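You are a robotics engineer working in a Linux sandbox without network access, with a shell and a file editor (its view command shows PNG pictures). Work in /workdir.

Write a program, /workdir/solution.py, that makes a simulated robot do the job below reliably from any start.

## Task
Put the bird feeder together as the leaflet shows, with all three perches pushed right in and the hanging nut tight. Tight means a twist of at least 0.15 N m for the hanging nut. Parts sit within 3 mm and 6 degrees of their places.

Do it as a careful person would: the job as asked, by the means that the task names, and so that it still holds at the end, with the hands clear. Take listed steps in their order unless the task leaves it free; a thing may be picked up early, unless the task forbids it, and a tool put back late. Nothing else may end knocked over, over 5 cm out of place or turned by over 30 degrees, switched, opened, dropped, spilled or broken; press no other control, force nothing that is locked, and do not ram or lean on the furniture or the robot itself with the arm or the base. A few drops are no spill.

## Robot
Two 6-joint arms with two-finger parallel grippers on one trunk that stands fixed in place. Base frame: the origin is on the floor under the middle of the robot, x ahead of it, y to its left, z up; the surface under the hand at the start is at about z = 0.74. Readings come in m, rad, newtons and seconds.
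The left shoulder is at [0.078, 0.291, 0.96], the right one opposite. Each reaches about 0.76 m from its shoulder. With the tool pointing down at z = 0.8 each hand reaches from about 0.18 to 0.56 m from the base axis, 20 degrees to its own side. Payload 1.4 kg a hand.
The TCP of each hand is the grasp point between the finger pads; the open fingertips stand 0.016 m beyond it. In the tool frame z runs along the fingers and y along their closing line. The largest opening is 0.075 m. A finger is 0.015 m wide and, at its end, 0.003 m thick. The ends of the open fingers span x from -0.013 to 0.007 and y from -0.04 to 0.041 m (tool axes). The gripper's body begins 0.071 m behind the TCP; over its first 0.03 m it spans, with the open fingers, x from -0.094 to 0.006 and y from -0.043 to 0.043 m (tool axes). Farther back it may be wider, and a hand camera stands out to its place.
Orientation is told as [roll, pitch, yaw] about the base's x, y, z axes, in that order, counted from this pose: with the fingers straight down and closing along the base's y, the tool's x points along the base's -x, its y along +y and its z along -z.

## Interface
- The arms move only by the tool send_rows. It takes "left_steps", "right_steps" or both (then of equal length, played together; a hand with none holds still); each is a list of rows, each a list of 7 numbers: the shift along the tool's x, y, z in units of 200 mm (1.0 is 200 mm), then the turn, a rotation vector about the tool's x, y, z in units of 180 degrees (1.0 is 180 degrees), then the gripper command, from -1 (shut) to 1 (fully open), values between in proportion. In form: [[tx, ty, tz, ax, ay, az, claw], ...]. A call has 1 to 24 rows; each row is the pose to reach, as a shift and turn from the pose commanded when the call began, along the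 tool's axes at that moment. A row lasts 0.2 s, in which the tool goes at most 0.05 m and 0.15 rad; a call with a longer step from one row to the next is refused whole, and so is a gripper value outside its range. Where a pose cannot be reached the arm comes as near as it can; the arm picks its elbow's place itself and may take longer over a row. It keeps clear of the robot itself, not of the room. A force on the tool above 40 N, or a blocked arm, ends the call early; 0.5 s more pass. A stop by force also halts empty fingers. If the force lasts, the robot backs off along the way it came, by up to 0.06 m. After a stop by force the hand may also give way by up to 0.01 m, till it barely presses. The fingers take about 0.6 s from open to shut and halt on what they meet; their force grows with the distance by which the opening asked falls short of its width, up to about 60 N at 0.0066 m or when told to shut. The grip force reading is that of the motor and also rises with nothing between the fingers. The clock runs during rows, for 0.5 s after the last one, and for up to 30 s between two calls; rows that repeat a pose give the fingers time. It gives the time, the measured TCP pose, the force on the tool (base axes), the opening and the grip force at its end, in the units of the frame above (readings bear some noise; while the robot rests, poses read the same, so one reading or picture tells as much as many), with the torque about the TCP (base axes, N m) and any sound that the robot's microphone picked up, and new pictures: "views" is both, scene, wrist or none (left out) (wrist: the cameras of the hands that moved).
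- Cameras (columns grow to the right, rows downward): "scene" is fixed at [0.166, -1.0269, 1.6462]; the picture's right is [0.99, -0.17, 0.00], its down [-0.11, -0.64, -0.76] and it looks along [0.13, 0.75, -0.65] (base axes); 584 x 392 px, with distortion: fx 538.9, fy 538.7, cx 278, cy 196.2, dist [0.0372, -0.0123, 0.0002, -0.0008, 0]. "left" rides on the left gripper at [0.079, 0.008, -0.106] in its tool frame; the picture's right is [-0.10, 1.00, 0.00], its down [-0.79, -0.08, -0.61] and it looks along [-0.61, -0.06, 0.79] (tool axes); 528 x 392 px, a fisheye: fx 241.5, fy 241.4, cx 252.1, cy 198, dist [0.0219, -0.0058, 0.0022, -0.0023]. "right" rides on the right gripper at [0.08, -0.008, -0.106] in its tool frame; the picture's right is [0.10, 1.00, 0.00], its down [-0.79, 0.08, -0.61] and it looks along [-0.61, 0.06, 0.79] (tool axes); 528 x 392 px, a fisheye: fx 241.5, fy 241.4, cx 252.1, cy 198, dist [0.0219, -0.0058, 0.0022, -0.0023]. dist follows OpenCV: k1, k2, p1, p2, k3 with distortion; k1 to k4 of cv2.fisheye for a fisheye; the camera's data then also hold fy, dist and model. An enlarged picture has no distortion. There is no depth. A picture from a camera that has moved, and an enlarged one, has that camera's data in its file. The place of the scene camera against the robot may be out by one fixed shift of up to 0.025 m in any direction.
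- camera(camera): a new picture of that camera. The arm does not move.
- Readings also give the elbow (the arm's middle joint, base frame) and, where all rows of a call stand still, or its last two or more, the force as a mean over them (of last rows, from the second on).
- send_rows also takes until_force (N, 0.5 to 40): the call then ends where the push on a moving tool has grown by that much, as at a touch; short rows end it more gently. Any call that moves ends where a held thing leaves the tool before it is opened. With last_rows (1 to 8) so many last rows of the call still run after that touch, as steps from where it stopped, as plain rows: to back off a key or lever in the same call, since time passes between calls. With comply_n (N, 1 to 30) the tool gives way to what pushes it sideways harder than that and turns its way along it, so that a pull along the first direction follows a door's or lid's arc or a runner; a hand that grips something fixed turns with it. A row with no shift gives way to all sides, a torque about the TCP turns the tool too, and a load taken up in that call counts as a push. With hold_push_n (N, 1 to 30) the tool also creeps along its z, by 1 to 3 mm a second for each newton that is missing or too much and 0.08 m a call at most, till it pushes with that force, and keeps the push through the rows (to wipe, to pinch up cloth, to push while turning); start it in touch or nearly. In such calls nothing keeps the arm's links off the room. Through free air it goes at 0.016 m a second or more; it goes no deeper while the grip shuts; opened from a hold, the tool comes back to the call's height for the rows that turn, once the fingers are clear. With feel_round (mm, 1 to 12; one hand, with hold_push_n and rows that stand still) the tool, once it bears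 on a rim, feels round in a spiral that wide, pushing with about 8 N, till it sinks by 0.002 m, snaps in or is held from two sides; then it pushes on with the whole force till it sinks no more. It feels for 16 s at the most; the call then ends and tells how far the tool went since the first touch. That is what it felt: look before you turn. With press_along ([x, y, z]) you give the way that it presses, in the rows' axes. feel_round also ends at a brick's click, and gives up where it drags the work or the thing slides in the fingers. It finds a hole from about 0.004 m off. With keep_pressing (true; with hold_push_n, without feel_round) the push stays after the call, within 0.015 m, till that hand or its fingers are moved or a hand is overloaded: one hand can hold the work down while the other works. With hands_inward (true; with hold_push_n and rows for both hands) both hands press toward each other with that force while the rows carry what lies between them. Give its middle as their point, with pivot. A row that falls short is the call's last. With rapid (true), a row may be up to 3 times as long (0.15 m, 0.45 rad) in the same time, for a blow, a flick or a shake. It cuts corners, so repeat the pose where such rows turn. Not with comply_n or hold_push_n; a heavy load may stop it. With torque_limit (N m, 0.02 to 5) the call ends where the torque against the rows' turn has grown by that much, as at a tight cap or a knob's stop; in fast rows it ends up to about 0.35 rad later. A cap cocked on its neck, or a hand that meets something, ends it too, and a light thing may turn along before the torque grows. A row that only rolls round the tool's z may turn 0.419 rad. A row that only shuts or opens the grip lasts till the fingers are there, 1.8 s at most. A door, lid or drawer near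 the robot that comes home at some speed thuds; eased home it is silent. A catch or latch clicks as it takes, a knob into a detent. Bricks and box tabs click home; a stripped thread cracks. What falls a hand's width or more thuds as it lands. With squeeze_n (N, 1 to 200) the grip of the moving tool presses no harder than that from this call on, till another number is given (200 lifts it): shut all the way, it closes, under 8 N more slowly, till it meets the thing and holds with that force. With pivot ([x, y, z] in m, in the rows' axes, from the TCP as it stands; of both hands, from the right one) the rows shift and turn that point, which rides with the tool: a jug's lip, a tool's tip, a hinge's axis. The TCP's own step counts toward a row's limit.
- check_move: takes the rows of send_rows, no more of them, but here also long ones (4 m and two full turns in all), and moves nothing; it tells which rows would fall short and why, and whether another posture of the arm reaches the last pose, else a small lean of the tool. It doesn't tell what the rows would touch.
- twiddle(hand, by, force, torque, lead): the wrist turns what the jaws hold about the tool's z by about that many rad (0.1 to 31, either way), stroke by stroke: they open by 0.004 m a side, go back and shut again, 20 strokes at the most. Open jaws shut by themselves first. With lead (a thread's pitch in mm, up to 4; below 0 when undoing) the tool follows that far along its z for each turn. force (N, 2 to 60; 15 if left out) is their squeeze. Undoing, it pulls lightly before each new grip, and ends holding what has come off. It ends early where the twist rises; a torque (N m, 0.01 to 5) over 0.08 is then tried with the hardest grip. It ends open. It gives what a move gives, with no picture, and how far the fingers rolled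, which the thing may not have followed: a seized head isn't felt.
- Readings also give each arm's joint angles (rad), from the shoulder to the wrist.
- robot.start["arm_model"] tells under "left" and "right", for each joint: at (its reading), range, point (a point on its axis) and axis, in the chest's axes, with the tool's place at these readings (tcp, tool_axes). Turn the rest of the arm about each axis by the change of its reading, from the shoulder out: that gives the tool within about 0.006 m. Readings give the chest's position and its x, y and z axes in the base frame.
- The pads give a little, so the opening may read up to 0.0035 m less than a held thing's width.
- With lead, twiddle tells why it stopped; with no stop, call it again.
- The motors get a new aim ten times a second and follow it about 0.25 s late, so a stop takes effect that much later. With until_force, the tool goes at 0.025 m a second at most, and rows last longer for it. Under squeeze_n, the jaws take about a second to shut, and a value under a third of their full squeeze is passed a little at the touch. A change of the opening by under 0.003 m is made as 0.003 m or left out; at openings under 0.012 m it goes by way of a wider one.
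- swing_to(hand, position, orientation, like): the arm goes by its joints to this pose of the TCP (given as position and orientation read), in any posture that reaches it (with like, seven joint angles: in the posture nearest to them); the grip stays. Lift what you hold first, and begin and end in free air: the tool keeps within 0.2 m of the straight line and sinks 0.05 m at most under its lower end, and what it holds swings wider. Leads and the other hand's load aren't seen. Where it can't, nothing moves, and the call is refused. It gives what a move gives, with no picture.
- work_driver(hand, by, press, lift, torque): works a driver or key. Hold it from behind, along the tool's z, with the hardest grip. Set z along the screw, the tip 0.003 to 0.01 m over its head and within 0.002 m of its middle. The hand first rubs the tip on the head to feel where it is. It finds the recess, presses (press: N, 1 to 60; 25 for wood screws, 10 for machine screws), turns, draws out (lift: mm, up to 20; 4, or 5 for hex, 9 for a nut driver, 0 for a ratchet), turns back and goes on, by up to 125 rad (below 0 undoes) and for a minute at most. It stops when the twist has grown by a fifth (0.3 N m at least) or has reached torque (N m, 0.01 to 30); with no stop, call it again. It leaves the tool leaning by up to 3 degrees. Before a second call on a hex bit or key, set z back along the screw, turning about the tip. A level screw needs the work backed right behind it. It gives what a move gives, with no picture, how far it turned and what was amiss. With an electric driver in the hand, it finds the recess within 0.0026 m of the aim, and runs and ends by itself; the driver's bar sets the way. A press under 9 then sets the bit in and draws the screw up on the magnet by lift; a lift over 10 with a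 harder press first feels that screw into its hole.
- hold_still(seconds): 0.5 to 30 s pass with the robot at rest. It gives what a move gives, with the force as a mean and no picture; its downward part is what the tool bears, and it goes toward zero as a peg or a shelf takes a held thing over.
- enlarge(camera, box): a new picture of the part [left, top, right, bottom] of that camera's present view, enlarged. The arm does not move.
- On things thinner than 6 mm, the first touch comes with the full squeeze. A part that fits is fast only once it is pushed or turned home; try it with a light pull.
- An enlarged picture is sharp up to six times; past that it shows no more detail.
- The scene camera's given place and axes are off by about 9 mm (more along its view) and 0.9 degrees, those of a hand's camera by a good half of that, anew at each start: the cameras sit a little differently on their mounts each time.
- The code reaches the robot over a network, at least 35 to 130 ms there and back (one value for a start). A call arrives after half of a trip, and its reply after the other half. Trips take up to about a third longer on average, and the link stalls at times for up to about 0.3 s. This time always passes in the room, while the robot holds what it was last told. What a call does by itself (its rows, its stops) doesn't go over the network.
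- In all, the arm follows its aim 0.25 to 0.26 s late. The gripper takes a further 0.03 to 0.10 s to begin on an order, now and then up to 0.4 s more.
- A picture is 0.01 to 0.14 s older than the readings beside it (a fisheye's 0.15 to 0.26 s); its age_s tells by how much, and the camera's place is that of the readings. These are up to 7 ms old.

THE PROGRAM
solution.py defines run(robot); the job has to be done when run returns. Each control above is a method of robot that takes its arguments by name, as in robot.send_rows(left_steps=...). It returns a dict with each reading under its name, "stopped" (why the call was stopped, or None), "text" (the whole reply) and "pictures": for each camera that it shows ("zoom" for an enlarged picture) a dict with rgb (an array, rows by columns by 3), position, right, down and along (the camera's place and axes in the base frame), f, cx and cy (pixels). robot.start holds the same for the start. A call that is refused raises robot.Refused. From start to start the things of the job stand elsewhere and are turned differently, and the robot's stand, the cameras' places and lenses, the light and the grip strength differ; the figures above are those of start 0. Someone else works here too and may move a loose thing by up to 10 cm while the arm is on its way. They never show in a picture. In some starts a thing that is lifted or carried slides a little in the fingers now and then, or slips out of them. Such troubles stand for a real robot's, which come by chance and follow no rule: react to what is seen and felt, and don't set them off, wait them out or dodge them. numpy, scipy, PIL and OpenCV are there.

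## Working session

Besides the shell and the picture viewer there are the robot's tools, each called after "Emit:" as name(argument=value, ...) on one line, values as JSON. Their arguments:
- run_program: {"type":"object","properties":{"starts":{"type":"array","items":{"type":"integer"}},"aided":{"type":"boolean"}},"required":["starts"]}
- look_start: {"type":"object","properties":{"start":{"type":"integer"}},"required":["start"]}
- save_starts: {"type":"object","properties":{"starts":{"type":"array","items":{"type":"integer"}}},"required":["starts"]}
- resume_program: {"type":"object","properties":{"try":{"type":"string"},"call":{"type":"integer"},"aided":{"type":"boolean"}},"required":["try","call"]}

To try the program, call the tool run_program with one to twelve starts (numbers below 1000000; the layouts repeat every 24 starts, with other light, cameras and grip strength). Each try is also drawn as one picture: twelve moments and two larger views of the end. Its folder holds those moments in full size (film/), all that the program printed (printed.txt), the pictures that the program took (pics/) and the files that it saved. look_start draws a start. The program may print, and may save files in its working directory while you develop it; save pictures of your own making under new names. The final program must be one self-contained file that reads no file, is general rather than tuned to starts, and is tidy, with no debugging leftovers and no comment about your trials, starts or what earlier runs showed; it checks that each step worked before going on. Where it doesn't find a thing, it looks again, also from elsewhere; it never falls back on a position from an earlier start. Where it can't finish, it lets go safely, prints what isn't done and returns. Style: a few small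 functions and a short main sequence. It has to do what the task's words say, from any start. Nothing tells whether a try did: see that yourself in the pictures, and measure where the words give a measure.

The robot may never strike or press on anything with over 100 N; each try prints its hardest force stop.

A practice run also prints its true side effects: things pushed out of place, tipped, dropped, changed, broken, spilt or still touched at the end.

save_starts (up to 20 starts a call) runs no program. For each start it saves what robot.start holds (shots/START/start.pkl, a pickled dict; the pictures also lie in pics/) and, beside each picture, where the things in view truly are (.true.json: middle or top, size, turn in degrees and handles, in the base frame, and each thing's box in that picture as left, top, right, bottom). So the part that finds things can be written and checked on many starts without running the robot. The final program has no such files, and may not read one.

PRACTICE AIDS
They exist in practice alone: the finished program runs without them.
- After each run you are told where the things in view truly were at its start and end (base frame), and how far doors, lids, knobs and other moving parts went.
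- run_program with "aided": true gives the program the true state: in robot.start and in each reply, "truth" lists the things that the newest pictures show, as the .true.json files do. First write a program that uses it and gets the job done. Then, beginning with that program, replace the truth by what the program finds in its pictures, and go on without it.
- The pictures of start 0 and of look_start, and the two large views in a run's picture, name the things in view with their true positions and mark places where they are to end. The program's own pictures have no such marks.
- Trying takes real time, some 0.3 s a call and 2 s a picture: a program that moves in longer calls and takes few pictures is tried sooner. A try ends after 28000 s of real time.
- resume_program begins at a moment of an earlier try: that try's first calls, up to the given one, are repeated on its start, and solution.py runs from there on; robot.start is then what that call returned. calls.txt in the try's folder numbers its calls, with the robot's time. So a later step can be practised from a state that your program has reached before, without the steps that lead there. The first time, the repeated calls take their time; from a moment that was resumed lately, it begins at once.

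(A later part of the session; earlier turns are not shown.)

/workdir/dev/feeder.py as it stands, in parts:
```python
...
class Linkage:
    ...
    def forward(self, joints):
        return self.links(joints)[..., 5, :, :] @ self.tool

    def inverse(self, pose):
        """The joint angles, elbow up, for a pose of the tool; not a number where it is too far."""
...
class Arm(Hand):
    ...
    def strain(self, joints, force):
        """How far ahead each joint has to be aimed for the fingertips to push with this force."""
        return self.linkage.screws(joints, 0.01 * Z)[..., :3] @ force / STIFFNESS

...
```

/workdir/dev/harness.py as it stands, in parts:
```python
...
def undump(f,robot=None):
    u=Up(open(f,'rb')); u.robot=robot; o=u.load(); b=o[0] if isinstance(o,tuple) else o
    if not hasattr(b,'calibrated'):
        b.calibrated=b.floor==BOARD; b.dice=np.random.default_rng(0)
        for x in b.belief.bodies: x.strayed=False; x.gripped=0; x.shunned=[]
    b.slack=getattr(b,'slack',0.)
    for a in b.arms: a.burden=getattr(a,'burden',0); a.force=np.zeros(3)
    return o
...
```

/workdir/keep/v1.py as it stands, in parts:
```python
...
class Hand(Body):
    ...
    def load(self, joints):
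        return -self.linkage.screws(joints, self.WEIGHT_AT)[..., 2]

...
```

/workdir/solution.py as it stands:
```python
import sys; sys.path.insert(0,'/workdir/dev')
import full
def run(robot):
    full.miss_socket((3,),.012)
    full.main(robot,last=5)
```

Emit:
run_program(starts=[170,182,158,167,146,148], aided=true)

```text
start 170: the program ran to its end; ended at 633 s after 422 calls; force stops 0; side effects: none; picture: runs/094_start170/film.png
truly, at the start (base frame, m): feeder dish middle [0.351, 0.061, 0.84], turned -124.0 degrees; seed cone middle [0.548, 0.143, 0.762], turned 55.0 degrees; port collar middle [0.549, 0.227, 0.778], turned 9.0 degrees; perch middle [0.366, -0.169, 0.763], turned -89.0 degrees; perch middle [0.368, -0.229, 0.763], turned -89.0 degrees; perch middle [0.369, -0.289, 0.763], turned -89.0 degrees; seed tube middle [0.302, 0.217, 0.791], turned -70.0 degrees; feeder roof middle [0.545, -0.155, 0.765], turned -75.0 degrees; hanging nut middle [0.406, -0.332, 0.758], turned -70.0 degrees; bird feeder parts board middle [0.431, 0.003, 0.751], turned -89.0 degrees
truly, at the end (base frame, m): feeder dish middle [0.406, -0.026, 0.84], turned -19.0 degrees; seed cone middle [0.406, -0.026, 0.776], turned 7.0 degrees; port collar middle [0.401, -0.019, 0.792], turned -138.0 degrees; perch middle [0.473, -0.013, 0.785], turned 100.0 degrees; perch middle [0.362, 0.025, 0.785], turned -139.0 degrees; perch middle [0.386, -0.089, 0.785], turned -18.0 degrees; seed tube middle [0.302, 0.217, 0.791], turned -70.0 degrees; feeder roof middle [0.545, -0.155, 0.765], turned -75.0 degrees; hanging nut middle [0.406, -0.332, 0.758], turned -70.0 degrees; bird feeder parts board middle [0.431, 0.003, 0.751], turned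 -89.0 degrees; sponge middle [0.585, -0.655, 0.896]
147 trouble: the collar slipped out

start 182: the program ran to its end; ended at 696 s after 491 calls; force stops 0; side effects: none; picture: runs/094_start182/film.png
truly, at the start (base frame, m): feeder dish middle [0.511, 0.084, 0.84], turned 113.0 degrees; seed cone middle [0.372, 0.009, 0.762], turned -27.0 degrees; port collar middle [0.484, 0.429, 0.778], turned -168.0 degrees; perch middle [0.421, -0.115, 0.763], turned -90.0 degrees; perch middle [0.421, -0.175, 0.763], turned -90.0 degrees; perch middle [0.421, -0.235, 0.763], turned -90.0 degrees; seed tube middle [0.301, 0.114, 0.788], turned -61.0 degrees; feeder roof middle [0.524, -0.358, 0.765], turned -94.0 degrees; hanging nut middle [0.526, -0.254, 0.758], turned 16.0 degrees; coffee bean beaker middle [0.49, -0.7, 0.92], turned 90.0 degrees; bird feeder parts board middle [0.49, 0.055, 0.751], turned -90.0 degrees; sponge middle [0.635, -0.605, 0.896]
truly, at the end (base frame, m): feeder dish middle [0.432, 0.006, 0.84], turned -150.0 degrees; seed cone middle [0.433, 0.006, 0.776], turned 51.0 degrees; port collar middle [0.428, 0.014, 0.792], turned -150.0 degrees; perch middle [0.399, 0.066, 0.785], turned -152.0 degrees; perch middle [0.5, 0.006, 0.785], turned 88.0 degrees; perch middle [0.398, -0.052, 0.785], turned -29.0 degrees; seed tube middle [0.342, 0.124, 0.791], turned -52.0 degrees; feeder roof middle [0.524, -0.358, 0.765], turned -94.0 degrees; hanging nut middle [0.527, -0.254, 0.758], turned 15.0 degrees; bird feeder parts board middle [0.49, 0.055, 0.751], turned -90.0 degrees; coffee bean beaker middle [0.49, -0.7, 0.92], turned 90.0 degrees; sponge middle [0.635, -0.605, 0.896]

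start 158: the program ran to its end; ended at 679 s after 481 calls; force stops 0; side effects: none; picture: runs/094_start158/film.png
truly, at the start (base frame, m): feeder dish middle [0.511, 0.084, 0.84], turned 113.0 degrees; seed cone middle [0.372, 0.009, 0.762], turned -28.0 degrees; port collar middle [0.484, 0.428, 0.778], turned -168.0 degrees; perch middle [0.421, -0.115, 0.763], turned -90.0 degrees; perch middle [0.421, -0.175, 0.763], turned -90.0 degrees; perch middle [0.421, -0.235, 0.763], turned -90.0 degrees; seed tube middle [0.301, 0.114, 0.788], turned -61.0 degrees; feeder roof middle [0.524, -0.358, 0.765], turned -94.0 degrees; hanging nut middle [0.526, -0.254, 0.758], turned 15.0 degrees; bird feeder parts board middle [0.49, 0.055, 0.751], turned -90.0 degrees
truly, at the end (base frame, m): feeder dish middle [0.372, -0.016, 0.84], turned -32.0 degrees; seed cone middle [0.372, -0.015, 0.776], turned 173.0 degrees; port collar middle [0.369, -0.008, 0.792], turned -152.0 degrees; perch middle [0.34, 0.044, 0.785], turned -152.0 degrees; perch middle [0.44, -0.017, 0.785], turned 89.0 degrees; perch middle [0.337, -0.072, 0.785], turned -32.0 degrees; seed tube middle [0.364, 0.123, 0.791], turned -35.0 degrees; feeder roof middle [0.524, -0.358, 0.765], turned -94.0 degrees; hanging nut middle [0.527, -0.254, 0.758], turned 15.0 degrees; bird feeder parts board middle [0.49, 0.055, 0.751], turned -90.0 degrees; coffee bean beaker middle [0.49, -0.7, 0.92], turned 90.0 degrees; sponge middle [0.635, -0.605, 0.896]

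start 167: the program ran to its end; ended at 779 s after 490 calls; force stops 0; side effects: none; picture: runs/094_start167/film.png
truly, at the start (base frame, m): feeder dish middle [0.499, -0.073, 0.84], turned 88.0 degrees; seed cone middle [0.388, 0.226, 0.762], turned 97.0 degrees; port collar middle [0.53, 0.145, 0.778], turned -156.0 degrees; perch middle [0.421, -0.215, 0.763], turned -90.0 degrees; perch middle [0.421, -0.275, 0.763], turned -90.0 degrees; perch middle [0.421, -0.335, 0.763], turned -90.0 degrees; seed tube middle [0.356, 0.112, 0.791], turned 63.0 degrees; feeder roof middle [0.59, -0.286, 0.765], turned 31.0 degrees; hanging nut middle [0.593, -0.423, 0.758], turned -65.0 degrees; bird feeder parts board middle [0.49, -0.045, 0.751], turned -90.0 degrees
truly, at the end (base frame, m): feeder dish middle [0.394, -0.098, 0.84], turned -139.0 degrees; seed cone middle [0.395, -0.099, 0.776], turned 67.0 degrees; port collar middle [0.403, -0.097, 0.792], turned 101.0 degrees; perch middle [0.461, -0.086, 0.785], turned 99.0 degrees; perch middle [0.373, -0.163, 0.785], turned -19.0 degrees; perch middle [0.351, -0.048, 0.785], turned -140.0 degrees; seed tube middle [0.356, 0.112, 0.791], turned 63.0 degrees; feeder roof middle [0.59, -0.286, 0.765], turned 31.0 degrees; hanging nut middle [0.593, -0.422, 0.758], turned -65.0 degrees; bird feeder parts board middle [0.49, -0.045, 0.751], turned -90.0 degrees
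56 trouble: the dish was moved during the survey

start 146: the program ran to its end; ended at 600 s after 398 calls; force stops 0; side effects: none; picture: runs/094_start146/film.png
truly, at the start (base frame, m): feeder dish middle [0.351, 0.061, 0.84], turned -124.0 degrees; seed cone middle [0.548, 0.143, 0.762], turned 55.0 degrees; port collar middle [0.549, 0.227, 0.778], turned 9.0 degrees; perch middle [0.366, -0.169, 0.763], turned -89.0 degrees; perch middle [0.368, -0.229, 0.763], turned -89.0 degrees; perch middle [0.369, -0.289, 0.763], turned -89.0 degrees; seed tube middle [0.302, 0.217, 0.791], turned -70.0 degrees; feeder roof middle [0.545, -0.155, 0.765], turned -75.0 degrees; hanging nut middle [0.406, -0.332, 0.758], turned -70.0 degrees; bird feeder parts board middle [0.431, 0.003, 0.751], turned -89.0 degrees
truly, at the end (base frame, m): feeder dish middle [0.438, 0.058, 0.84], turned 125.0 degrees; seed cone middle [0.437, 0.057, 0.776], turned 130.0 degrees; port collar middle [0.438, 0.05, 0.792], turned 5.0 degrees; perch middle [0.376, 0.088, 0.784], turned -117.0 degrees; perch middle [0.493, 0.097, 0.785], turned 125.0 degrees; perch middle [0.443, -0.008, 0.785], turned 5.0 degrees; seed tube middle [0.302, 0.217, 0.791], turned -70.0 degrees; feeder roof middle [0.545, -0.155, 0.765], turned -75.0 degrees; hanging nut middle [0.406, -0.332, 0.758], turned -70.0 degrees; bird feeder parts board middle [0.431, 0.003, 0.751], turned -89.0 degrees; sponge middle [0.585, -0.655, 0.896]; coffee bean beaker middle [0.44, -0.75, 0.92], turned 90.0 degrees

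start 148: the program ran to its end; ended at 569 s after 388 calls; force stops 0; side effects: none; picture: runs/094_start148/film.png
truly, at the start (base frame, m): feeder dish middle [0.375, -0.027, 0.84], turned -86.0 degrees; seed cone middle [0.451, 0.106, 0.762], turned 5.0 degrees; port collar middle [0.463, 0.255, 0.778], turned 120.0 degrees; perch middle [0.321, -0.165, 0.763], turned -90.0 degrees; perch middle [0.321, -0.225, 0.763], turned -90.0 degrees; perch middle [0.321, -0.285, 0.763], turned -90.0 degrees; seed tube middle [0.225, 0.12, 0.791], turned -85.0 degrees; feeder roof middle [0.509, -0.179, 0.765], turned -97.0 degrees; hanging nut middle [0.391, -0.305, 0.758], turned -34.0 degrees; bird feeder parts board middle [0.39, 0.005, 0.751], turned -90.0 degrees
truly, at the end (base frame, m): feeder dish middle [0.375, 0.005, 0.84], turned 152.0 degrees; seed cone middle [0.375, 0.005, 0.776], turned -155.0 degrees; port collar middle [0.379, 0.013, 0.792], turned 152.0 degrees; perch middle [0.307, 0.004, 0.785], turned -93.0 degrees; perch middle [0.407, 0.065, 0.785], turned 156.0 degrees; perch middle [0.409, -0.052, 0.785], turned 30.0 degrees; seed tube middle [0.225, 0.12, 0.791], turned -85.0 degrees; feeder roof middle [0.509, -0.179, 0.765], turned -97.0 degrees; hanging nut middle [0.391, -0.305, 0.758], turned -34.0 degrees; sponge middle [0.535, -0.655, 0.896]; bird feeder parts board middle [0.39, 0.005, 0.751], turned -90.0 degrees; coffee bean beaker middle [0.39, -0.75, 0.92], turned 90.0 degrees
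```

```bash
cd /workdir; cp keep/v1.py solution.py; for d in runs/094_*; do echo "== $d"; grep -E '!!|END|Error' $d/log.txt | cut -c1-150 | head -30; done
cat > dev/fric.py <<'E'
import sys; sys.path.insert(0,'/workdir/dev')
from harness import *
def sends(d):
    out=[]
    with open(d+'/sends.pkl','rb') as h:
        while True:
            try: out.append(pickle.load(h))
            except EOFError: return out
if __name__=='__main__':
    for d in sorted(glob.glob(sys.argv[1])):
        print(d)
        for s in sends(d):
            if 'sink' in s['who'] and s['held'] and 'fit_perch' in s['who']+['fit_perch'] and int(sys.argv[2])<=s['n']<=int(sys.argv[3]) or len(sys.argv)>4 and int(sys.argv[2])<=s['n']<=int(sys.argv[3]):
                k=slice(1,4); r=lambda x:(x[k]*1e3).round().astype(int)
                print(s['n'],s['side'][0],[w for w in s['who'] if w in('sink','settle','glide','travel','wiggle','press')][:1],s['q0'][k].round(2),'lead0',r(s['a0']-s['q0']),'daim',r(s['aims'][-1]-s['a0']),'dq',r(s['q1']-s['q0']),'lead1',r(s['aims'][-1]-s['q1']),'fr',r(s['friction']),len(s['aims']),'L'*s['loaded'])
E
for d in runs/094_*; do n=$(grep 'injected miss' $d/log.txt | awk '{print $1}'); python3 dev/fric.py $d $((n-2)) $((n+16)) all; done | cut -c1-170
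```

```text
== runs/094_start146
  51  109.2 !! has_moved False [ 0.8  0.5 -2.2] joints [-2.  1.  2. -6. -2. -0.]
 214  316.2 !! tenon False n 40 median 0.99 [0.65 1.14]
 283  437.0 !! injected miss
 291  443.1 !! tenon True n 40 median -0.38 [-0.4  -0.35]
 316  474.5 !! tenon False n 40 median 0.81 [-0.02  1.38]
 387  584.0 !! tenon False n 40 median 1.28 [0.83 1.32]
 398  600.4 END 915s {'send_rows': (234, 609), 'enlarge': (149, 160), 'camera': (15, 16)} cpu 111
== runs/094_start148
  52  109.4 !! has_moved False [ 0.2  0.3 -0.5] joints [ -2.  -8.  12. -10.  -2.   6.]
 230  343.8 !! tenon False n 24 median 1.25 [1.08 1.3 ]
 274  404.4 !! injected miss
 280  408.4 !! tenon True n 32 median -0.37 [-0.41 -0.3 ]
 302  431.4 !! tenon False n 32 median 1.06 [0.57 1.23]
 377  550.9 !! tenon False n 32 median 1.27 [0.62 1.31]
 388  568.7 END 873s {'send_rows': (214, 595), 'enlarge': (158, 159), 'camera': (16, 17)} cpu 90
== runs/094_start158
  50  100.4 !! has_moved False [-1.1 -1.1 -0.7] joints [ 2. -0. -2. -3.  3.  1.]
 308  443.6 !! tenon False too few points
 360  514.3 !! injected miss
 366  518.7 !! tenon False too few points
 387  534.6 !! tenon False too few points
 464  652.2 !! tenon False too few points
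 481  678.6 END 1012s {'send_rows': (257, 652), 'enlarge': (202, 198), 'camera': (22, 21)} cpu 123
== runs/094_start167
  56  107.2 !! has_moved True [-66.1  55.1   0.9] joints [-6. -5. -1.  8. -3. -6.]
  56  107.2 !! trouble: the dish was moved during the survey
  99  196.7 !! has_moved False [ 2.1  3.  -0.6] joints [ -7. -11.  21.  12.   3.  -0.]
 307  484.9 !! tenon False n 24 median 0.81 [0.72 1.19]
 372  601.5 !! injected miss
 380  607.7 !! tenon True n 24 median -0.39 [-0.45 -0.14]
 406  644.5 !! tenon False n 24 median 1.02 [0.71 1.12]
 478  760.4 !! tenon False n 24 median 0.92 [0.54 1.08]
 490  778.9 END 1116s {'send_rows': (292, 768), 'enlarge': (174, 179), 'camera': (24, 24)} cpu 132
== runs/094_start170
  51  109.5 !! has_moved False [-0.   0.7 -1.7] joints [ 0. -3.  1.  0.  2. -1.]
 147  224.4 !! trouble: the collar slipped out
 246  371.3 !! tenon False n 25 median 0.61 [0.53 0.73]
 313  483.0 !! injected miss
 321  488.8 !! tenon True n 24 median -0.30 [-0.32 -0.23]
 340  509.7 !! tenon False n 25 median 1.24 [0.83 1.28]
 411  616.8 !! tenon False n 24 median 1.17 [1.09 1.19]
 422  633.3 END 946s {'send_rows': (240, 605), 'enlarge': (165, 166), 'camera': (17, 18)} cpu 138
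== runs/094_start182
  52  107.5 !! has_moved False [-0.1 -0.1  0.6] joints [-4. -3. -4. -2. -2. -5.]
 318  458.4 !! tenon False n 32 median 0.93 [0.6  1.11]
 372  531.6 !! injected miss
 377  534.5 !! tenon True n 40 median -0.57 [-0.6  -0.55]
 399  549.7 !! tenon False n 40 median 0.84 [0.54 1.01]
 478  672.8 !! tenon False n 32 median 1.24 [1.03 1.35]
 491  696.0 END 1023s {'send_rows': (272, 670), 'enlarge': (197, 194), 'camera': (22, 20)} cpu 124
runs/094_start146
281 r ['settle'] [0.64 1.69 0.61] lead0 [10  3 -5] daim [0 0 0] dq [ 5 -3  0] lead1 [ 5  5 -5] fr [10  4  6] 2 
282 r ['settle'] [0.65 1.69 0.61] lead0 [ 5  4 -5] daim [0 0 0] dq [ 2  4 -5] lead1 [3 0 0] fr [10  4  6] 2 
283 r ['settle'] [0.65 1.7  0.61] lead0 [3 0 0] daim [-17   0   0] dq [-1  1 -2] lead1 [-13  -1   2] fr [10  4  6] 2 
284 r ['sink'] [0.65 1.7  0.61] lead0 [-10  -1   2] daim [-21 -31  60] dq [ -7 -16  49] lead1 [-24 -15  12] fr [10  4  6] 2 
285 r ['sink'] [0.64 1.68 0.66] lead0 [-10  -4   6] daim [-14 -11   6] dq [-16 -21  16] lead1 [-8  6 -4] fr [10  4  6] 2 
286 r ['sink'] [0.63 1.66 0.67] lead0 [-8  4 -4] daim [25  0  0] dq [ 1  2 -4] lead1 [16  2  0] fr [10  4  6] 2 
287 r ['sink'] [0.63 1.66 0.67] lead0 [10  2  0] daim [  0  12 -14] dq [ 0  0 -3] lead1 [ 10  14 -11] fr [11  4  6] 2 
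288 r ['sink'] [0.63 1.66 0.67] lead0 [10  4 -6] daim [ 13 -19  12] dq [ 10 -10  11] lead1 [13 -5 -4] fr [11  4  6] 2 L
289 r ['sink'] [0.64 1.65 0.68] lead0 [13 -5 -4] daim [  9 -19 -21] dq [  0  -4 -26] lead1 [ 21 -20   0] fr [11  4  6] 2 L
292 r ['glide'] [0.64 1.65 0.65] lead0 [ 21 -20   1] daim [-63  78 -18] dq [-28  48  -6] lead1 [-14   9 -11] fr [11  4  6] 6 
293 r ['settle'] [0.61 1.7  0.64] lead0 [-11   4  -6] daim [ 56   0 -24] dq [ 27   4 -31] lead1 [19  0  1] fr [11  4  6] 2 
294 r ['settle'] [0.64 1.7  0.61] lead0 [11  0  1] daim [7 0 0] dq [ 7  4 -7] lead1 [11 -5  8] fr [12  4  6] 2 
298 l [] [0.   1.72 1.31] lead0 [-5 -9  5] daim [0 0 0] dq [-4 -8  1] lead1 [-1 -1  4] fr [12  9  7] 6 L
299 l [] [-0.    1.72  1.31] lead0 [-1 -1  4] daim [  185   943 -1474] dq [  163   931 -1446] lead1 [ 21  11 -24] fr [12  9  7] 18 
runs/094_start148
274 r ['settle'] [0.53 2.22 0.15] lead0 [ 6 -7  7] daim [ 29 -43  47] dq [ 24 -49  57] lead1 [11 -1 -3] fr [12  7  7] 2 
275 r ['sink'] [0.55 2.17 0.21] lead0 [11 -1 -3] daim [-65  10  43] dq [-41   2  40] lead1 [-13   7   0] fr [12  7  7] 2 
276 r ['sink'] [0.51 2.17 0.25] lead0 [-12   7   0] daim [ 33 -34  12] dq [  9 -28  20] lead1 [12  1 -8] fr [12  7  7] 2 L
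277 r ['sink'] [0.52 2.14 0.27] lead0 [12  1 -8] daim [ 13 -32   1] dq [  9 -17  -8] lead1 [ 16 -15   1] fr [12  7  7] 2 L
278 r ['sink'] [0.53 2.13 0.26] lead0 [ 16 -15   1] daim [ 15 -28  19] dq [ 17 -30  12] lead1 [ 14 -12   8] fr [12  7  7] 2 L
281 r ['glide'] [0.55 2.1  0.27] lead0 [ 13 -14  11] daim [-84 135 -96] dq [-59 114 -80] lead1 [-12   6  -4] fr [12  7  7] 6 
282 r ['settle'] [0.49 2.21 0.19] lead0 [-12   6  -4] daim [ 80 -41  21] dq [ 60 -30  13] lead1 [ 8 -5  4] fr [12  7  7] 2 
289 l [] [ 0.75  2.1  -0.04] lead0 [ 8 -6  0] daim [0 0 0] dq [-1  1 -3] lead1 [10 -8  2] fr [12  6  5] 6 L
290 l [] [ 0.75  2.11 -0.05] lead0 [10 -8  2] daim [-28 -18   6] dq [-5 -4 -9] lead1 [-13 -22  18] fr [12  6  5] 2 
runs/094_start158
358 r ['settle'] [1.18 0.95 0.34] lead0 [4 3 3] daim [ 0  0 15] dq [ 3 -6 13] lead1 [1 9 5] fr [9 6 8] 2 
359 r ['settle'] [1.18 0.95 0.35] lead0 [1 6 5] daim [0 0 0] dq [ 1 -3  3] lead1 [0 9 2] fr [9 6 8] 2 
360 r ['settle'] [1.19 0.94 0.35] lead0 [0 6 2] daim [0 0 0] dq [0 0 0] lead1 [0 6 2] fr [9 6 8] 2 
361 r ['sink'] [1.19 0.94 0.35] lead0 [0 6 2] daim [-31 -23  45] dq [-7  3 35] lead1 [-24 -19  12] fr [9 6 8] 2 
362 r ['sink'] [1.18 0.94 0.39] lead0 [-9 -6  8] daim [-15 -14   3] dq [-19  -5  -3] lead1 [ -5 -15  15] fr [9 7 8] 2 
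363 r ['sink'] [1.16 0.94 0.38] lead0 [-5 -7  8] daim [ 31 -32  21] dq [  4 -59  30] lead1 [21 20 -1] fr [9 7 8] 2 L
364 r ['sink'] [1.16 0.88 0.42] lead0 [21 20 -1] daim [ 14 -31  10] dq [ 12 -24   8] lead1 [23 13  1] fr [9 7 8] 5 L
367 r ['glide'] [1.17 0.86 0.42] lead0 [26  7  4] daim [-91 113 -81] dq [-51  94 -68] lead1 [-13  26  -9] fr [9 7 8] 6 
368 r ['settle'] [1.12 0.96 0.35] lead0 [-9  7 -8] daim [72  4 -4] dq [ 31  18 -13] lead1 [31 -7  1] fr [9 7 8] 6 
369 r ['settle'] [1.15 0.97 0.34] lead0 [ 9 -7  1] daim [ 23 -14  16] dq [23 -3  6] lead1 [ 10 -17  11] fr [10  7  8] 2 
370 r ['settle'] [1.18 0.97 0.35] lead0 [10 -7  8] daim [-21 -10   3] dq [ -1 -16  10] lead1 [-11  -1   1] fr [10  7  8] 2 
runs/094_start167
370 r ['settle'] [0.76 1.52 0.94] lead0 [-11   0   5] daim [0 0 6] dq [-1  2  3] lead1 [-10  -2   7] fr [11  6  5] 2 
371 r ['settle'] [0.76 1.52 0.94] lead0 [-10  -2   5] daim [0 0 0] dq [-1  1 -1] lead1 [-8 -3  6] fr [11  6  5] 2 
372 r ['settle'] [0.76 1.52 0.94] lead0 [-8 -3  5] daim [0 0 0] dq [ 0 -2  2] lead1 [-9 -2  4] fr [11  6  5] 2 
373 r ['sink'] [0.76 1.52 0.94] lead0 [-9 -2  4] daim [-23 -25  45] dq [-22 -10  39] lead1 [-10 -18  10] fr [11  6  5] 2 
374 r ['sink'] [0.74 1.51 0.98] lead0 [-10  -6   5] daim [ 0 -9  0] dq [  0 -24  11] lead1 [-10  10  -6] fr [11  6  5] 2 
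375 r ['sink'] [0.74 1.48 0.99] lead0 [-10   6  -5] daim [21 12 -7] dq [ 1  3 -5] lead1 [11 15 -8] fr [11  6  5] 2 
376 r ['sink'] [0.74 1.49 0.99] lead0 [11  6 -5] daim [0 8 0] dq [-1 15 -4] lead1 [12 -2 -1] fr [11  6  5] 2 
377 r ['sink'] [0.74 1.5  0.98] lead0 [11 -2 -1] daim [-23   0  -9] dq [ 0  0 -2] lead1 [-12  -2  -9] fr [11  6  5] 2 L
378 r ['sink'] [0.73 1.5  0.98] lead0 [-12  -2  -9] daim [-2 12 -5] dq [ -6  12 -13] lead1 [-8 -2  0] fr [11  6  5] 2 L
381 r ['glide'] [0.73 1.51 0.97] lead0 [-9 -1 -1] daim [ 29 -20  27] dq [-1  0 18] lead1 [ 21 -21   8] fr [11  6  5] 5 
382 r ['settle'] [0.73 1.51 0.99] lead0 [11 -6  5] daim [ 31  -4 -47] dq [ 28  -2 -42] lead1 [14 -8  0] fr [11  6  5] 2 
383 r ['settle'] [0.76 1.51 0.94] lead0 [11 -6  0] daim [0 0 9] dq [  7 -10  12] lead1 [ 3  5 -3] fr [11  6  5] 2 
387 l [] [-0.01  1.75  1.33] lead0 [-10   6   7] daim [0 0 0] dq [-3  5  1] lead1 [-7  1  6] fr [11  7  7] 6 L
388 l [] [-0.01  1.75  1.33] lead0 [-7  1  6] daim [661  76  79] dq [644  76  77] lead1 [11  1  8] fr [11  7  7] 22 
runs/094_start170
312 r ['settle'] [0.53 1.88 0.5 ] lead0 [ 4 -3 -7] daim [0 0 0] dq [-1  1 -4] lead1 [ 5 -4 -4] fr [11  8  7] 2 
313 r ['settle'] [0.53 1.88 0.49] lead0 [ 5 -4 -4] daim [0 0 0] dq [ 1 -2  1] lead1 [ 4 -2 -5] fr [11  8  7] 2 
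314 r ['sink'] [0.53 1.88 0.49] lead0 [ 4 -2 -5] daim [-35 -28  58] dq [ -4 -28  51] lead1 [-27  -2   2] fr [11  8  7] 2 
315 r ['sink'] [0.53 1.85 0.54] lead0 [-11  -2   2] daim [-18  15 -14] dq [-28   4  -9] lead1 [-1 10 -2] fr [12  8  7] 2 
316 r ['sink'] [0.5  1.85 0.53] lead0 [-1  8 -2] daim [23  2 13] dq [ 3 -1  5] lead1 [19 11  5] fr [12  8  6] 2 
317 r ['sink'] [0.51 1.85 0.54] lead0 [12  8  5] daim [  8   3 -12] dq [ 9  1 -4] lead1 [11 10 -3] fr [12  8  6] 2 
318 r ['sink'] [0.51 1.85 0.54] lead0 [11  8 -3] daim [ 15 -39  19] dq [ 12 -17  11] lead1 [ 15 -15   4] fr [12  8  6] 2 L
319 r ['sink'] [0.53 1.84 0.55] lead0 [ 15 -15   4] daim [ 11 -24 -12] dq [ 12 -30  -3] lead1 [ 14 -10  -5] fr [12  8  6] 2 L
322 r ['glide'] [0.54 1.8  0.55] lead0 [12 -7 -7] daim [-69  88 -19] dq [-42  75 -21] lead1 [-15   6  -4] fr [12  8  6] 6 
323 r ['settle'] [0.5  1.88 0.52] lead0 [-12   6  -4] daim [ 56   8 -35] dq [ 30  11 -39] lead1 [13  2  0] fr [12  8  6] 2 
324 r ['settle'] [0.53 1.89 0.49] lead0 [12  2  0] daim [  0   0 -13] dq [ 0 -1 -7] lead1 [13  3 -6] fr [12  8  6] 2 
328 l [] [0.   1.72 1.3 ] lead0 [-7 -3  7] daim [0 0 0] dq [-3 -4  3] lead1 [-4  1  4] fr [13  7  6] 6 L
329 l [] [-0.    1.72  1.3 ] lead0 [-4  1  4] daim [  496   370 -1038] dq [  466   385 -1036] lead1 [ 25 -13   2] fr [13  7  6] 16 
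runs/094_start182
370 l ['settle'] [0.54 2.14 0.79] lead0 [ 9 -2 -1] daim [-26   0   9] dq [-1 -1  3] lead1 [-17  -1   6] fr [13  8  5] 2 
371 l ['settle'] [0.54 2.13 0.79] lead0 [-13  -1   5] daim [-4  0  0] dq [-13   5  -5] lead1 [-3 -5 10] fr [13  8  6] 2 
372 l ['settle'] [0.52 2.14 0.78] lead0 [-3 -5  6] daim [22  0  0] dq [ 0  6 -6] lead1 [ 19 -11  12] fr [13  8  6] 2 
373 l ['sink'] [0.52 2.15 0.78] lead0 [13 -8  6] daim [-56 -15  52] dq [-33 -11  49] lead1 [-10 -11   8] fr [14  8  6] 2 
374 l ['sink'] [0.49 2.13 0.83] lead0 [-10  -8   6] daim [ 39 -25   7] dq [ 25 -39  19] lead1 [ 4  6 -7] fr [13  8  6] 2 L
375 l ['sink'] [0.51 2.09 0.85] lead0 [ 4  6 -7] daim [ 11 -28 -26] dq [  6 -18 -19] lead1 [  9  -4 -14] fr [13  8  6] 2 L
378 l ['glide'] [0.52 2.07 0.83] lead0 [  6  -1 -17] daim [-63  88  -2] dq [-45  82  -9] lead1 [-11   6 -11] fr [13  8  6] 6 
379 l ['settle'] [0.48 2.16 0.82] lead0 [-11   6  -6] daim [ 67 -17 -36] dq [ 41  -1 -43] lead1 [ 15 -10   1] fr [13  8  6] 2 
380 l ['settle'] [0.52 2.15 0.78] lead0 [13 -8  1] daim [ 0  0 10] dq [ 7 -5  4] lead1 [ 6 -2  6] fr [13  8  6] 2 
381 l ['settle'] [0.53 2.15 0.78] lead0 [ 6 -2  6] daim [0 0 6] dq [ 0 -2  8] lead1 [ 6 -1  4] fr [13  8  6] 2 
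```

```bash
cd /workdir; cat > /tmp/t1.py <<'E'
import sys; sys.path.insert(0,'/workdir/dev')
from fric import *
d='runs/094_start158'; b=undump(d+'/ck_s0.pkl')[0]
for arm in b.arms[1:]:
    S=[s for s in sends(d) if s['side']==arm.side]; L=arm.linkage
    T=L.forward(S[0]['a0'])
    for s in S[:400]:
        way=np.vstack([s['a0'],s['aims'][-1]]); P=L.forward(way+arm.strain(way,s['burden']*Z))
        T=T@inv(P[0])@P[1]
        print(s['n'],'cum lead',((L.inverse(T)-s['q1'])*1e3).round(),'mine',((s['aims'][-1]-s['q1'])*1e3).round(),'dq',((s['q1']-s['q0'])*1e3).round(),len(s['aims']),'L'*s['loaded'])
E
python3 /tmp/t1.py | cut -c1-170 | head -110
```

```text
4 cum lead [ -5.  -8.   8.   0. -11.  -8.] mine [ -5.  -8.   8.   0. -11.  -8.] dq [-707. -367.  319.    1.   -7. -702.] 12 
6 cum lead [ -4.  -9.   8.  -1. -10.  -7.] mine [-2. -9.  6. -1. -6. -5.] dq [-1.  1.  2. -1.  0. -1.] 6 L
28 cum lead [  2.  12.  -7. -15.   0.   6.] mine [  2.  15.  -8. -14.   3.   1.] dq [  820.   635.  -354. -1151.    17.  1970.] 19 
29 cum lead [ 1. 16.  7. -8. -3.  1.] mine [ 0. 11. 10. -0. -1. -3.] dq [  0.  18.  30. -66.   1.  -0.] 2 
31 cum lead [  3. -19.  -8.  -4.   6.  -7.] mine [  4. -24. -14.   5.   8. -12.] dq [   43.  -144.  -121.   -77.   216. -2356.] 22 L
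32 cum lead [  3. -22.  -3.  -8.   6.  -7.] mine [  4. -26. -10.   1.   8. -12.] dq [  1.  -1.  -7.   2.   5. -47.] 4 
33 cum lead [-5. 11.  9.  9.  8. -8.] mine [-5. 22. 11. 16.  9. -6.] dq [  -11.   123.    26.   210.    57. -1065.] 16 
35 cum lead [  2.  19. -17.  15.  10.   8.] mine [  4.  18. -25.  14.   9.   8.] dq [ 107.  314. -589.  979.  576. 1305.] 15 
37 cum lead [ -3. -18.   0.   4.  -6.  13.] mine [ -4. -30.  15.  -4. -11.  11.] dq [-194. -129. -193.  147. -909.  410.] 14 
38 cum lead [ -4.  13.  -7.   0. -10.   3.] mine [ -3.  37. -31.  15. -10.  -7.] dq [ -87.  128.  130. -125. -854.  259.] 13 
40 cum lead [ -5. -13.  -6.   3.   8.   7.] mine [ -5. -16.  -9.   6.  10.   1.] dq [-218. -126.  239. -102.  431. 1161.] 17 
42 cum lead [  5. -20.  17. -17.  11.  -5.] mine [  6. -20.  24. -19.   5. -10.] dq [ 421. -575.  712. -487.  579. -869.] 17 
44 cum lead [ -4. -11. -12.  10.  -9.  -7.] mine [ -2.   6. -30.  22.  -6.  -8.] dq [-538. -129. -160.  532. -194. -809.] 12 
46 cum lead [ -3. -16.  11.   6.   5.   8.] mine [ 4.  0. 17.  3. 14. 13.] dq [-345.  -78.  210.  154.   46.   42.] 10 
78 cum lead [ -4.  15. -11.   3. -12.   2.] mine [  4.  33. -23.   5.  -9.   3.] dq [-236.  492. -216. -205. -886.  125.] 13 
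80 cum lead [  6. -20.  15. -18.  11.  13.] mine [ 15. -24.  17. -13.  17.  11.] dq [ 260. -258.  228. -565.  342. 1137.] 12 
81 cum lead [-3.  8.  8. -8.  4.  9.] mine [-6. 17.  1.  0. -2.  5.] dq [ -54.  -18.  276. -602.  452.  613.] 12 
91 cum lead [ -2. -12. -12.   8.   4.  -4.] mine [ -3.  -8. -22.  14.  -0. -12.] dq [   -7.  -271.  -134.   869.   152. -1474.] 18 
92 cum lead [  4.   6. -10.   7.  -6.  -6.] mine [  2.   9.  -2.   5. -10. -10.] dq [  50.   67. -147.  496.  -47. -388.] 11 
125 cum lead [ 5.  4. -5.  4.  6.  5.] mine [3. 5. 2. 1. 1. 5.] dq [ 724.  226. -261.   35.   14.  223.] 11 
131 cum lead [ -6.  -9.   5.  -6. -10.  -9.] mine [ -8.  -7.  12.  -8. -11. -10.] dq [-719. -226.  257.  -35.  -12. -222.] 11 
276 cum lead [ 1. -1. -0. -3. -2. -4.] mine [ 4.  2.  1. -3.  1. -1.] dq [-2.  1. -1.  1. -3. -0.] 3 
277 cum lead [ 4.  9.  7. -9.  8.  6.] mine [  3.  14.   7. -10.   9.   7.] dq [  632.   394.   322. -1045.   229.   595.] 13 
279 cum lead [ 3. 11.  8. -9. -3.  3.] mine [ 2.  9.  7. -6. -4.  3.] dq [  4.  74.  13. -90.  -5.   2.] 5 
281 cum lead [ 1. 12.  3. -5. -1. -0.] mine [ 0.  9.  1. -2. -2. -0.] dq [  0.  58.  17. -70.  -2.  -0.] 5 
282 cum lead [ 0. 11.  4. -7. -3. -2.] mine [-0.  7.  2. -3. -4. -2.] dq [ 0.  1. -1.  1.  2.  2.] 6 L
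283 cum lead [  0. -17. -10.   3.  -3.  -1.] mine [ -1. -20. -13.   7.  -4.  -1.] dq [   0. -104.  -40.  163.   -0.   -1.] 6 
284 cum lead [ -1. -15. -11.   5.   7.   0.] mine [-2. -6. -7.  8.  6.  0.] dq [ -2. -15.  -6.  -0.   1.  -0.] 2 
286 cum lead [  5.  14. -12.   5.  -6.  -6.] mine [  4.  21.  -3.   1. -10.  -3.] dq [  292.   389.  -958.   361.  -648. -1266.] 22 L
287 cum lead [  5.   7.   0.   0.  -7. -10.] mine [  4.  13.  12.  -5. -12.  -7.] dq [  41.   64. -149.   56.  -90. -173.] 7 
290 cum lead [  1.  14.   2. -11.   2.  -9.] mine [  0.  17.   7. -14.   2.  -5.] dq [   8.  202.   68. -163.  293. -145.] 11 
291 cum lead [  4.  15. -17.   6.   8.   6.] mine [  3.  10. -13.  11.   8.  10.] dq [ 12.  34. -42.   8.   5.  10.] 2 
301 cum lead [  2.   9.  -2. -13.  -4.  10.] mine [  1.   3.   8. -14.  -5.  10.] dq [  3.   7. -16.  -2. -17.   2.] 2 
302 cum lead [ 1.  9. -4.  0.  5.  7.] mine [-1.  3.  5.  7.  4.  3.] dq [ 1. -1.  2.  5.  9.  7.] 2 
303 cum lead [ 1.  9. -4.  1.  5. -5.] mine [-0.  3.  5.  7.  4. -8.] dq [-0.  0.  0. -0. -0. -0.] 2 
304 cum lead [ 1.  8. -2. -1.  7. -4.] mine [-0.  2.  7.  5.  5. -6.] dq [-0.  1. -2.  2. -1. -2.] 2 
305 cum lead [  4.  17. -18.   5.   2.   7.] mine [ 3. 10. -8. 11.  0.  6.] dq [ 13.  16. -37.  16.  21.  12.] 2 L
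306 cum lead [  6.  10. -13.  -6. -12.   4.] mine [  5.   3.  -2.  -0. -13.   3.] dq [ 14.  24. -44.  14.  -9.  11.] 2 L
309 cum lead [  4.  15. -17.   1.   7.   8.] mine [ 3.  7. -4.  6.  5.  7.] dq [ 10.  32. -63.  37.  19.   8.] 5 L
310 cum lead [ 25.   3. -10. -48. -48.   2.] mine [ 24.  -5.   2. -43. -50.   1.] dq [  6.   8. -14.   0.  -6.   6.] 4 L
311 cum lead [ 18.   2.  -6. -39. -38.   3.] mine [ 17.  -5.   6. -34. -40.   2.] dq [  7.   1.  -3.  -9. -10.  -1.] 3 
312 cum lead [  3. -30.  15. -11.  -7.   2.] mine [ -9. -22.  -4.  36.  27.   2.] dq [  12.  -20. -117.  119.  -33.   -1.] 6 
313 cum lead [  5. -20.   5.   0.  14.  10.] mine [  1.   3. -15.  20.  28.  13.] dq [  52. -370.  399.  -53.  488. 1871.] 21 
319 cum lead [ -4. -11.  11.   5.  -6.  -5.] mine [ 8. 14. -8. 10.  9.  3.] dq [-1120.  -797.   668.   652.  -257.  -951.] 20 
326 cum lead [ -4. -10.   9.   5.  -6.  -4.] mine [ 4. 10. -8.  8.  6.  3.] dq [ 1.  2. -2.  1.  1.  0.] 3 
327 cum lead [  4.  13. -10.  -2.  -8.  10.] mine [  0.  31. -32.   9.   2.   8.] dq [ 237.  673.  -74. -502. -336.  210.] 12 
329 cum lead [  5.  15. -11.  -3.  -5.   5.] mine [ 1. 10. -6.  6.  5.  2.] dq [ 27.  69.  -6. -73.   0.  31.] 5 
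330 cum lead [ 6. 12. -8.  8.  4.  6.] mine [ 1.  6. -3. 17. 14.  2.] dq [-0.  3. -3.  4.  2. -0.] 2 
332 cum lead [ 3. 11.  2. -6.  5.  7.] mine [-1.  6.  7. -8.  7.  3.] dq [ 21.  48.   9. -45.   2.  16.] 5 
333 cum lead [ 3. -8.  1. -6. 14.  7.] mine [ -1. -13.   6.  -6.  15.   4.] dq [ 0. -2.  0.  0.  2. -0.] 2 
334 cum lead [ -1. -12.   1.  -7.  13.   3.] mine [ -5. -13.   7.  -7.   5.  -0.] dq [ 4. -2. -0.  1. 10.  4.] 2 
335 cum lead [  0. -12.   1.  -7.  13.   4.] mine [-2. -9.  6. -7.  5.  1.] dq [-1. -0.  0.  0.  0. -1.] 6 L
336 cum lead [  0. -22.  -3.  -0.   9.   5.] mine [ -3. -20.   2.   1.   1.   0.] dq [  1. -83. -49. 140.   4.   0.] 6 
338 cum lead [  3.  16. -10.  -8.  -8.   5.] mine [  2.  14.  12. -24. -21.  17.] dq [ 603.  356. -667. -533. -164.  755.] 20 
341 cum lead [  3. -19.   1.  10. -13.   6.] mine [  2. -23.  12.  13. -13.  11.] dq [ 150.  -61.  112.  102. -185.  553.] 13 
342 cum lead [  3.  16. -10.  -5.   6.  -4.] mine [ 1. 28. -9. -7. 12. -4.] dq [ 133.  143.  -58.  -96.  368. -171.] 10 
343 cum lead [ -6.  18. -20.  15.   4.  -9.] mine [ -7.  11. -15.  14.   4.  -8.] dq [-17.  37. -35.  16.   1. -15.] 5 
344 cum lead [-4. 11. -3. -3. -4. -5.] mine [ -2.   2.  11. -12.  -4.  -3.] dq [ -8.   7. -17.  -0. -14.  -4.] 2 
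345 cum lead [-4. 14. -7.  9. -9. -5.] mine [ -2.   5.   1.   5. -10.  -3.] dq [ 0. -3.  5. 12. -1. -0.] 2 
355 cum lead [ -4.  12.  -4. -15.   3.  -4.] mine [ -1.   3.   5. -18.   6.  -2.] dq [-0.  4. -8. -2. 12. -3.] 2 
356 cum lead [ -3.  12.  -5. -13.   3.  -6.] mine [-1.  3.  3. -5.  7. -4.] dq [-1.  0.  1. -7. -1.  1.] 2 
357 cum lead [-3. 13. -6. -4. -4. -5.] mine [-0.  4.  3.  3. -1. -3.] dq [-0. -0.  0. -9. -8. -1.] 2 
358 cum lead [-2.  9.  1. -3.  7. -4.] mine [ 0.  1.  9.  5.  9. -1.] dq [-0.  3. -6. 13. -0. -1.] 2 
359 cum lead [-2.  9.  4. -6.  8. -3.] mine [ 0. -0.  9.  2.  7. -1.] dq [ 0.  1. -3.  3.  3. -1.] 2 
360 cum lead [-2.  8.  4. -6.  8.  7.] mine [ 0. -0.  6.  2.  6. 10.] dq [-0.  0. -0. -0. -0.  1.] 2 
361 cum lead [ -5. -17. -20.   3.  -7.  -8.] mine [ -3. -24. -19.  12.  -9.  -9.] dq [-2. -7.  3. 35. -0. -1.] 2 
362 cum lead [ -0. -13. -28.   8.  -9.  -7.] mine [  2.  -5. -15.  15.  -7.  -6.] dq [  2. -19.  -5.  -3.  -2.  -3.] 2 
363 cum lead [-5. 14. -3.  0. -7. -3.] mine [-3. 21. 20. -1. -4. -2.] dq [-11.   4. -59.  30.  -8. -12.] 2 L
364 cum lead [ -4.  16. -11.   3.  -1.  -7.] mine [-2. 23. 13.  1.  2. -6.] dq [-18.  12. -24.   8.   5.  -4.] 5 L
367 cum lead [  5. -23.   9. -10.  10.   8.] mine [  7. -13.  26.  -9.  12.   9.] dq [ 38. -51.  94. -68.  21.  33.] 6 
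368 cum lead [ 1. 18. -5. -1. -6. -8.] mine [ -0.  31.  -7.   1. -10.  -9.] dq [  2.  31.  18. -13.  -5.  -7.] 6 
369 cum lead [ -3.  19. -16.   9.  -8. -10.] mine [ -4.  10. -17.  11.  -8.  -9.] dq [-3. 23. -3.  6. -1. -0.] 2 
370 cum lead [ -2.  -2. -10.   2.  -9.  -9.] mine [ -3. -11.  -1.   1.  -7.  -6.] dq [ -1.  -1. -16.  10.  -1.  -3.] 2 
382 cum lead [ -3.   0. -10.   2.   2.   4.] mine [-4. -8. -1.  1.  5.  6.] dq [ 0.  2. -9.  7. 13.  4.] 2 
383 cum lead [-3. -1. -2. -4.  9.  7.] mine [ -3. -10.   7.  -5.  11.  10.] dq [-1.  2. -8.  6.  1.  1.] 2 
384 cum lead [ -6.  18. -10.   5.  -8.  -8.] mine [ -7.   9.  -0.   4. -10.  -8.] dq [-14.  25. -40.  19. -31. -15.] 2 L
385 cum lead [ -5.   7.   8. -11.   3.  -5.] mine [ -6.  -2.  18. -12.   0.  -5.] dq [-19.  25. -49.  27.   0. -12.] 2 L
388 cum lead [ -5.  19. -19.  14.  -8. -10.] mine [ -6.  10.  -9.  13. -11. -10.] dq [ -6.  15. -26.  15. -10. -10.] 2 L
389 cum lead [-30.   8.  -5. -30.  49.  -4.] mine [-31.  -1.   5. -31.  47.  -4.] dq [ -6.   8. -18.  13.   8.  -6.] 4 L
390 cum lead [-22.   7.  -2. -20.  60. -10.] mine [-23.  -2.   8. -21.  58. -10.] dq [ -8.   1.  -3.  -9. -11.   5.] 3 
391 cum lead [ -4. -22.   7.  -8.  14.  -8.] mine [ 10. -23.   1.  14. -42.  -9.] dq [ -43. -178.  248.  -62.   18.  -23.] 9 
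392 cum lead [ -3. -10. -30.  19.   1.  -7.] mine [  3.   5. -42.  39. -19.  -7.] dq [  1. -71. -13.  73.  13.   0.] 2 
393 cum lead [ -5. -15.  -3.  -3.  -9.  -3.] mine [  1.   6.  10.  -5. -13.  -9.] dq [-202.  -46.  133.  -81. -408. -122.] 6 
398 cum lead [ -3. -11.   8.   5.  11.  -6.] mine [16.  0. 10.  5. 34.  5.] dq [ -858.  -928.   509.  1006.   698. -1207.] 20 
428 cum lead [ 0. -9.  3.  3.  9. -3.] mine [7. 3. 2. 3. 4. 8.] dq [-2. -1.  3.  2.  2. -3.] 3 
429 cum lead [  3.  10.  12. -16.   6.   5.] mine [  6.  23.   6. -13.   1.  17.] dq [ 309.  371.  315. -895.   94.  281.] 11 
431 cum lead [  1.  14.   5. -11.  -7.  11.] mine [  3.  13.  -1.  -3. -12.  13.] dq [   5.   73.   35. -101.   -6.    3.] 5 
433 cum lead [ 1. 14.  3. -7. -7.  8.] mine [ 2. 11. -3.  1. -7.  4.] dq [  2.  60.  17. -74.  -6.  10.] 5 
434 cum lead [  2. -13.   3.  -6.   6.   4.] mine [  3. -17.  -2.   2.   6.   0.] dq [-1. -1. -0. -1.  6.  4.] 2 
435 cum lead [  2. -16.   3.  -6.   6.   5.] mine [  3. -13.  -3.   2.   7.   1.] dq [-0. -4.  0. -0. -1. -1.] 2 
436 cum lead [  2. -12.   1.  -4.   6.   4.] mine [ 3. -8. -4.  4.  7.  1.] dq [ 1. -3.  1. -2. -0.  0.] 6 L
437 cum lead [  1. -11. -14.   9.   6.   4.] mine [  3.  -5. -21.  17.   7.   0.] dq [   0. -121.  -38.  159.    0.    0.] 6 
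439 cum lead [  2. -12.   9.   1.  -9. -10.] mine [  5.  -8.  17.   3. -14. -10.] dq [ 457. -257.  248.    4. -105. -401.] 16 
440 cum lead [ -1.  14. -16.  -3.  -9. -10.] mine [ -0.  18. -19.  -1.  -8.  -8.] dq [ 284.  192. -122. -112. -108. -229.] 12 
443 cum lead [ -2. -13.   5.   9.   9.   6.] mine [ -4. -17.  14.  13.  13.   6.] dq [-285.  -33.   34.   50.   49.   84.] 10 
444 cum lead [-2. 11.  6. -9. 10.  3.] mine [ -3.  14.   7. -10.   8.   3.] dq [ -1.  32.  29. -56.   4.   1.] 2 
445 cum lead [  6.   8. -10.   4.  10.   7.] mine [  5.   8. -11.   5.   7.   7.] dq [ 10.  34. -35.  12.   7.   9.] 2 
446 cum lead [  5.   7. -13.   1.   9.   6.] mine [ 3.  7. -9.  2.  5.  6.] dq [ 1.  1. -6.  3.  2.  1.] 2 
447 cum lead [  4.   8.  -9. -10.  -2.   4.] mine [  2.   8.  -2. -10.  -6.   4.] dq [ 1. -1. -4. -8. -5.  2.] 2 
457 cum lead [ 4.  8. -7.  6. -1. -5.] mine [ 2.  8. -0.  8. -4. -5.] dq [ 1.  1. -2.  7. -1. -8.] 2 
458 cum lead [ 2.  6. -6.  2. -1.  4.] mine [ 0.  6.  1.  4. -5.  4.] dq [ 2.  2. -1.  4.  1.  7.] 2 
459 cum lead [  3.   4.  -4. -11.  -1.   4.] mine [ 1.  4.  3. -9. -4.  4.] dq [-0.  2. -2. -3. -0.  0.] 2 
460 cum lead [  4.   9. -14.  11.   6.   7.] mine [ 2.  9. -7. 13.  3.  7.] dq [ 11.  22. -29.   8.  12.   6.] 2 L
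461 cum lead [  3.   3. -13.  -8.  -8.   4.] mine [  1.   4.  -6.  -6. -12.   5.] dq [  8.  21. -32.   4.  -3.   9.] 2 L
462 cum lead [  5.   8. -19.  -4.   5.   7.] mine [  3.   8. -12.  -2.   1.   7.] dq [  5.  15. -25.   5.   3.   4.] 2 L
465 cum lead [  2.   8. -12.   7.   5.   6.] mine [ 1.  8. -4.  9.  2.  6.] dq [  4.   8. -10.  13.   7.   4.] 2 L
466 cum lead [  7.  -1. -27. -87. -17.   2.] mine [  5.  -1. -20. -85. -20.   3.] dq [ 1.  0. -4. -2. -1.  3.] 4 L
467 cum lead [  7.  -0. -16. -65. -14.   2.] mine [  5.  -0.  -9. -63. -17.   3.] dq [  1.  -1. -11. -22.  -3.   0.] 3 
468 cum lead [ -4. -15. -11.   9.  -7. -11.] mine [ -6.  -8. -16.  74.   2. -10.] dq [ -10. -142.   -0.   84.  -12.   -8.] 6 
469 cum lead [ -5.   9.   2.   1. -12.   6.] mine [-6. 14.  9. -5. -6. 15.] dq [-104.  177.    6.  362. -404.  867.] 16 
```

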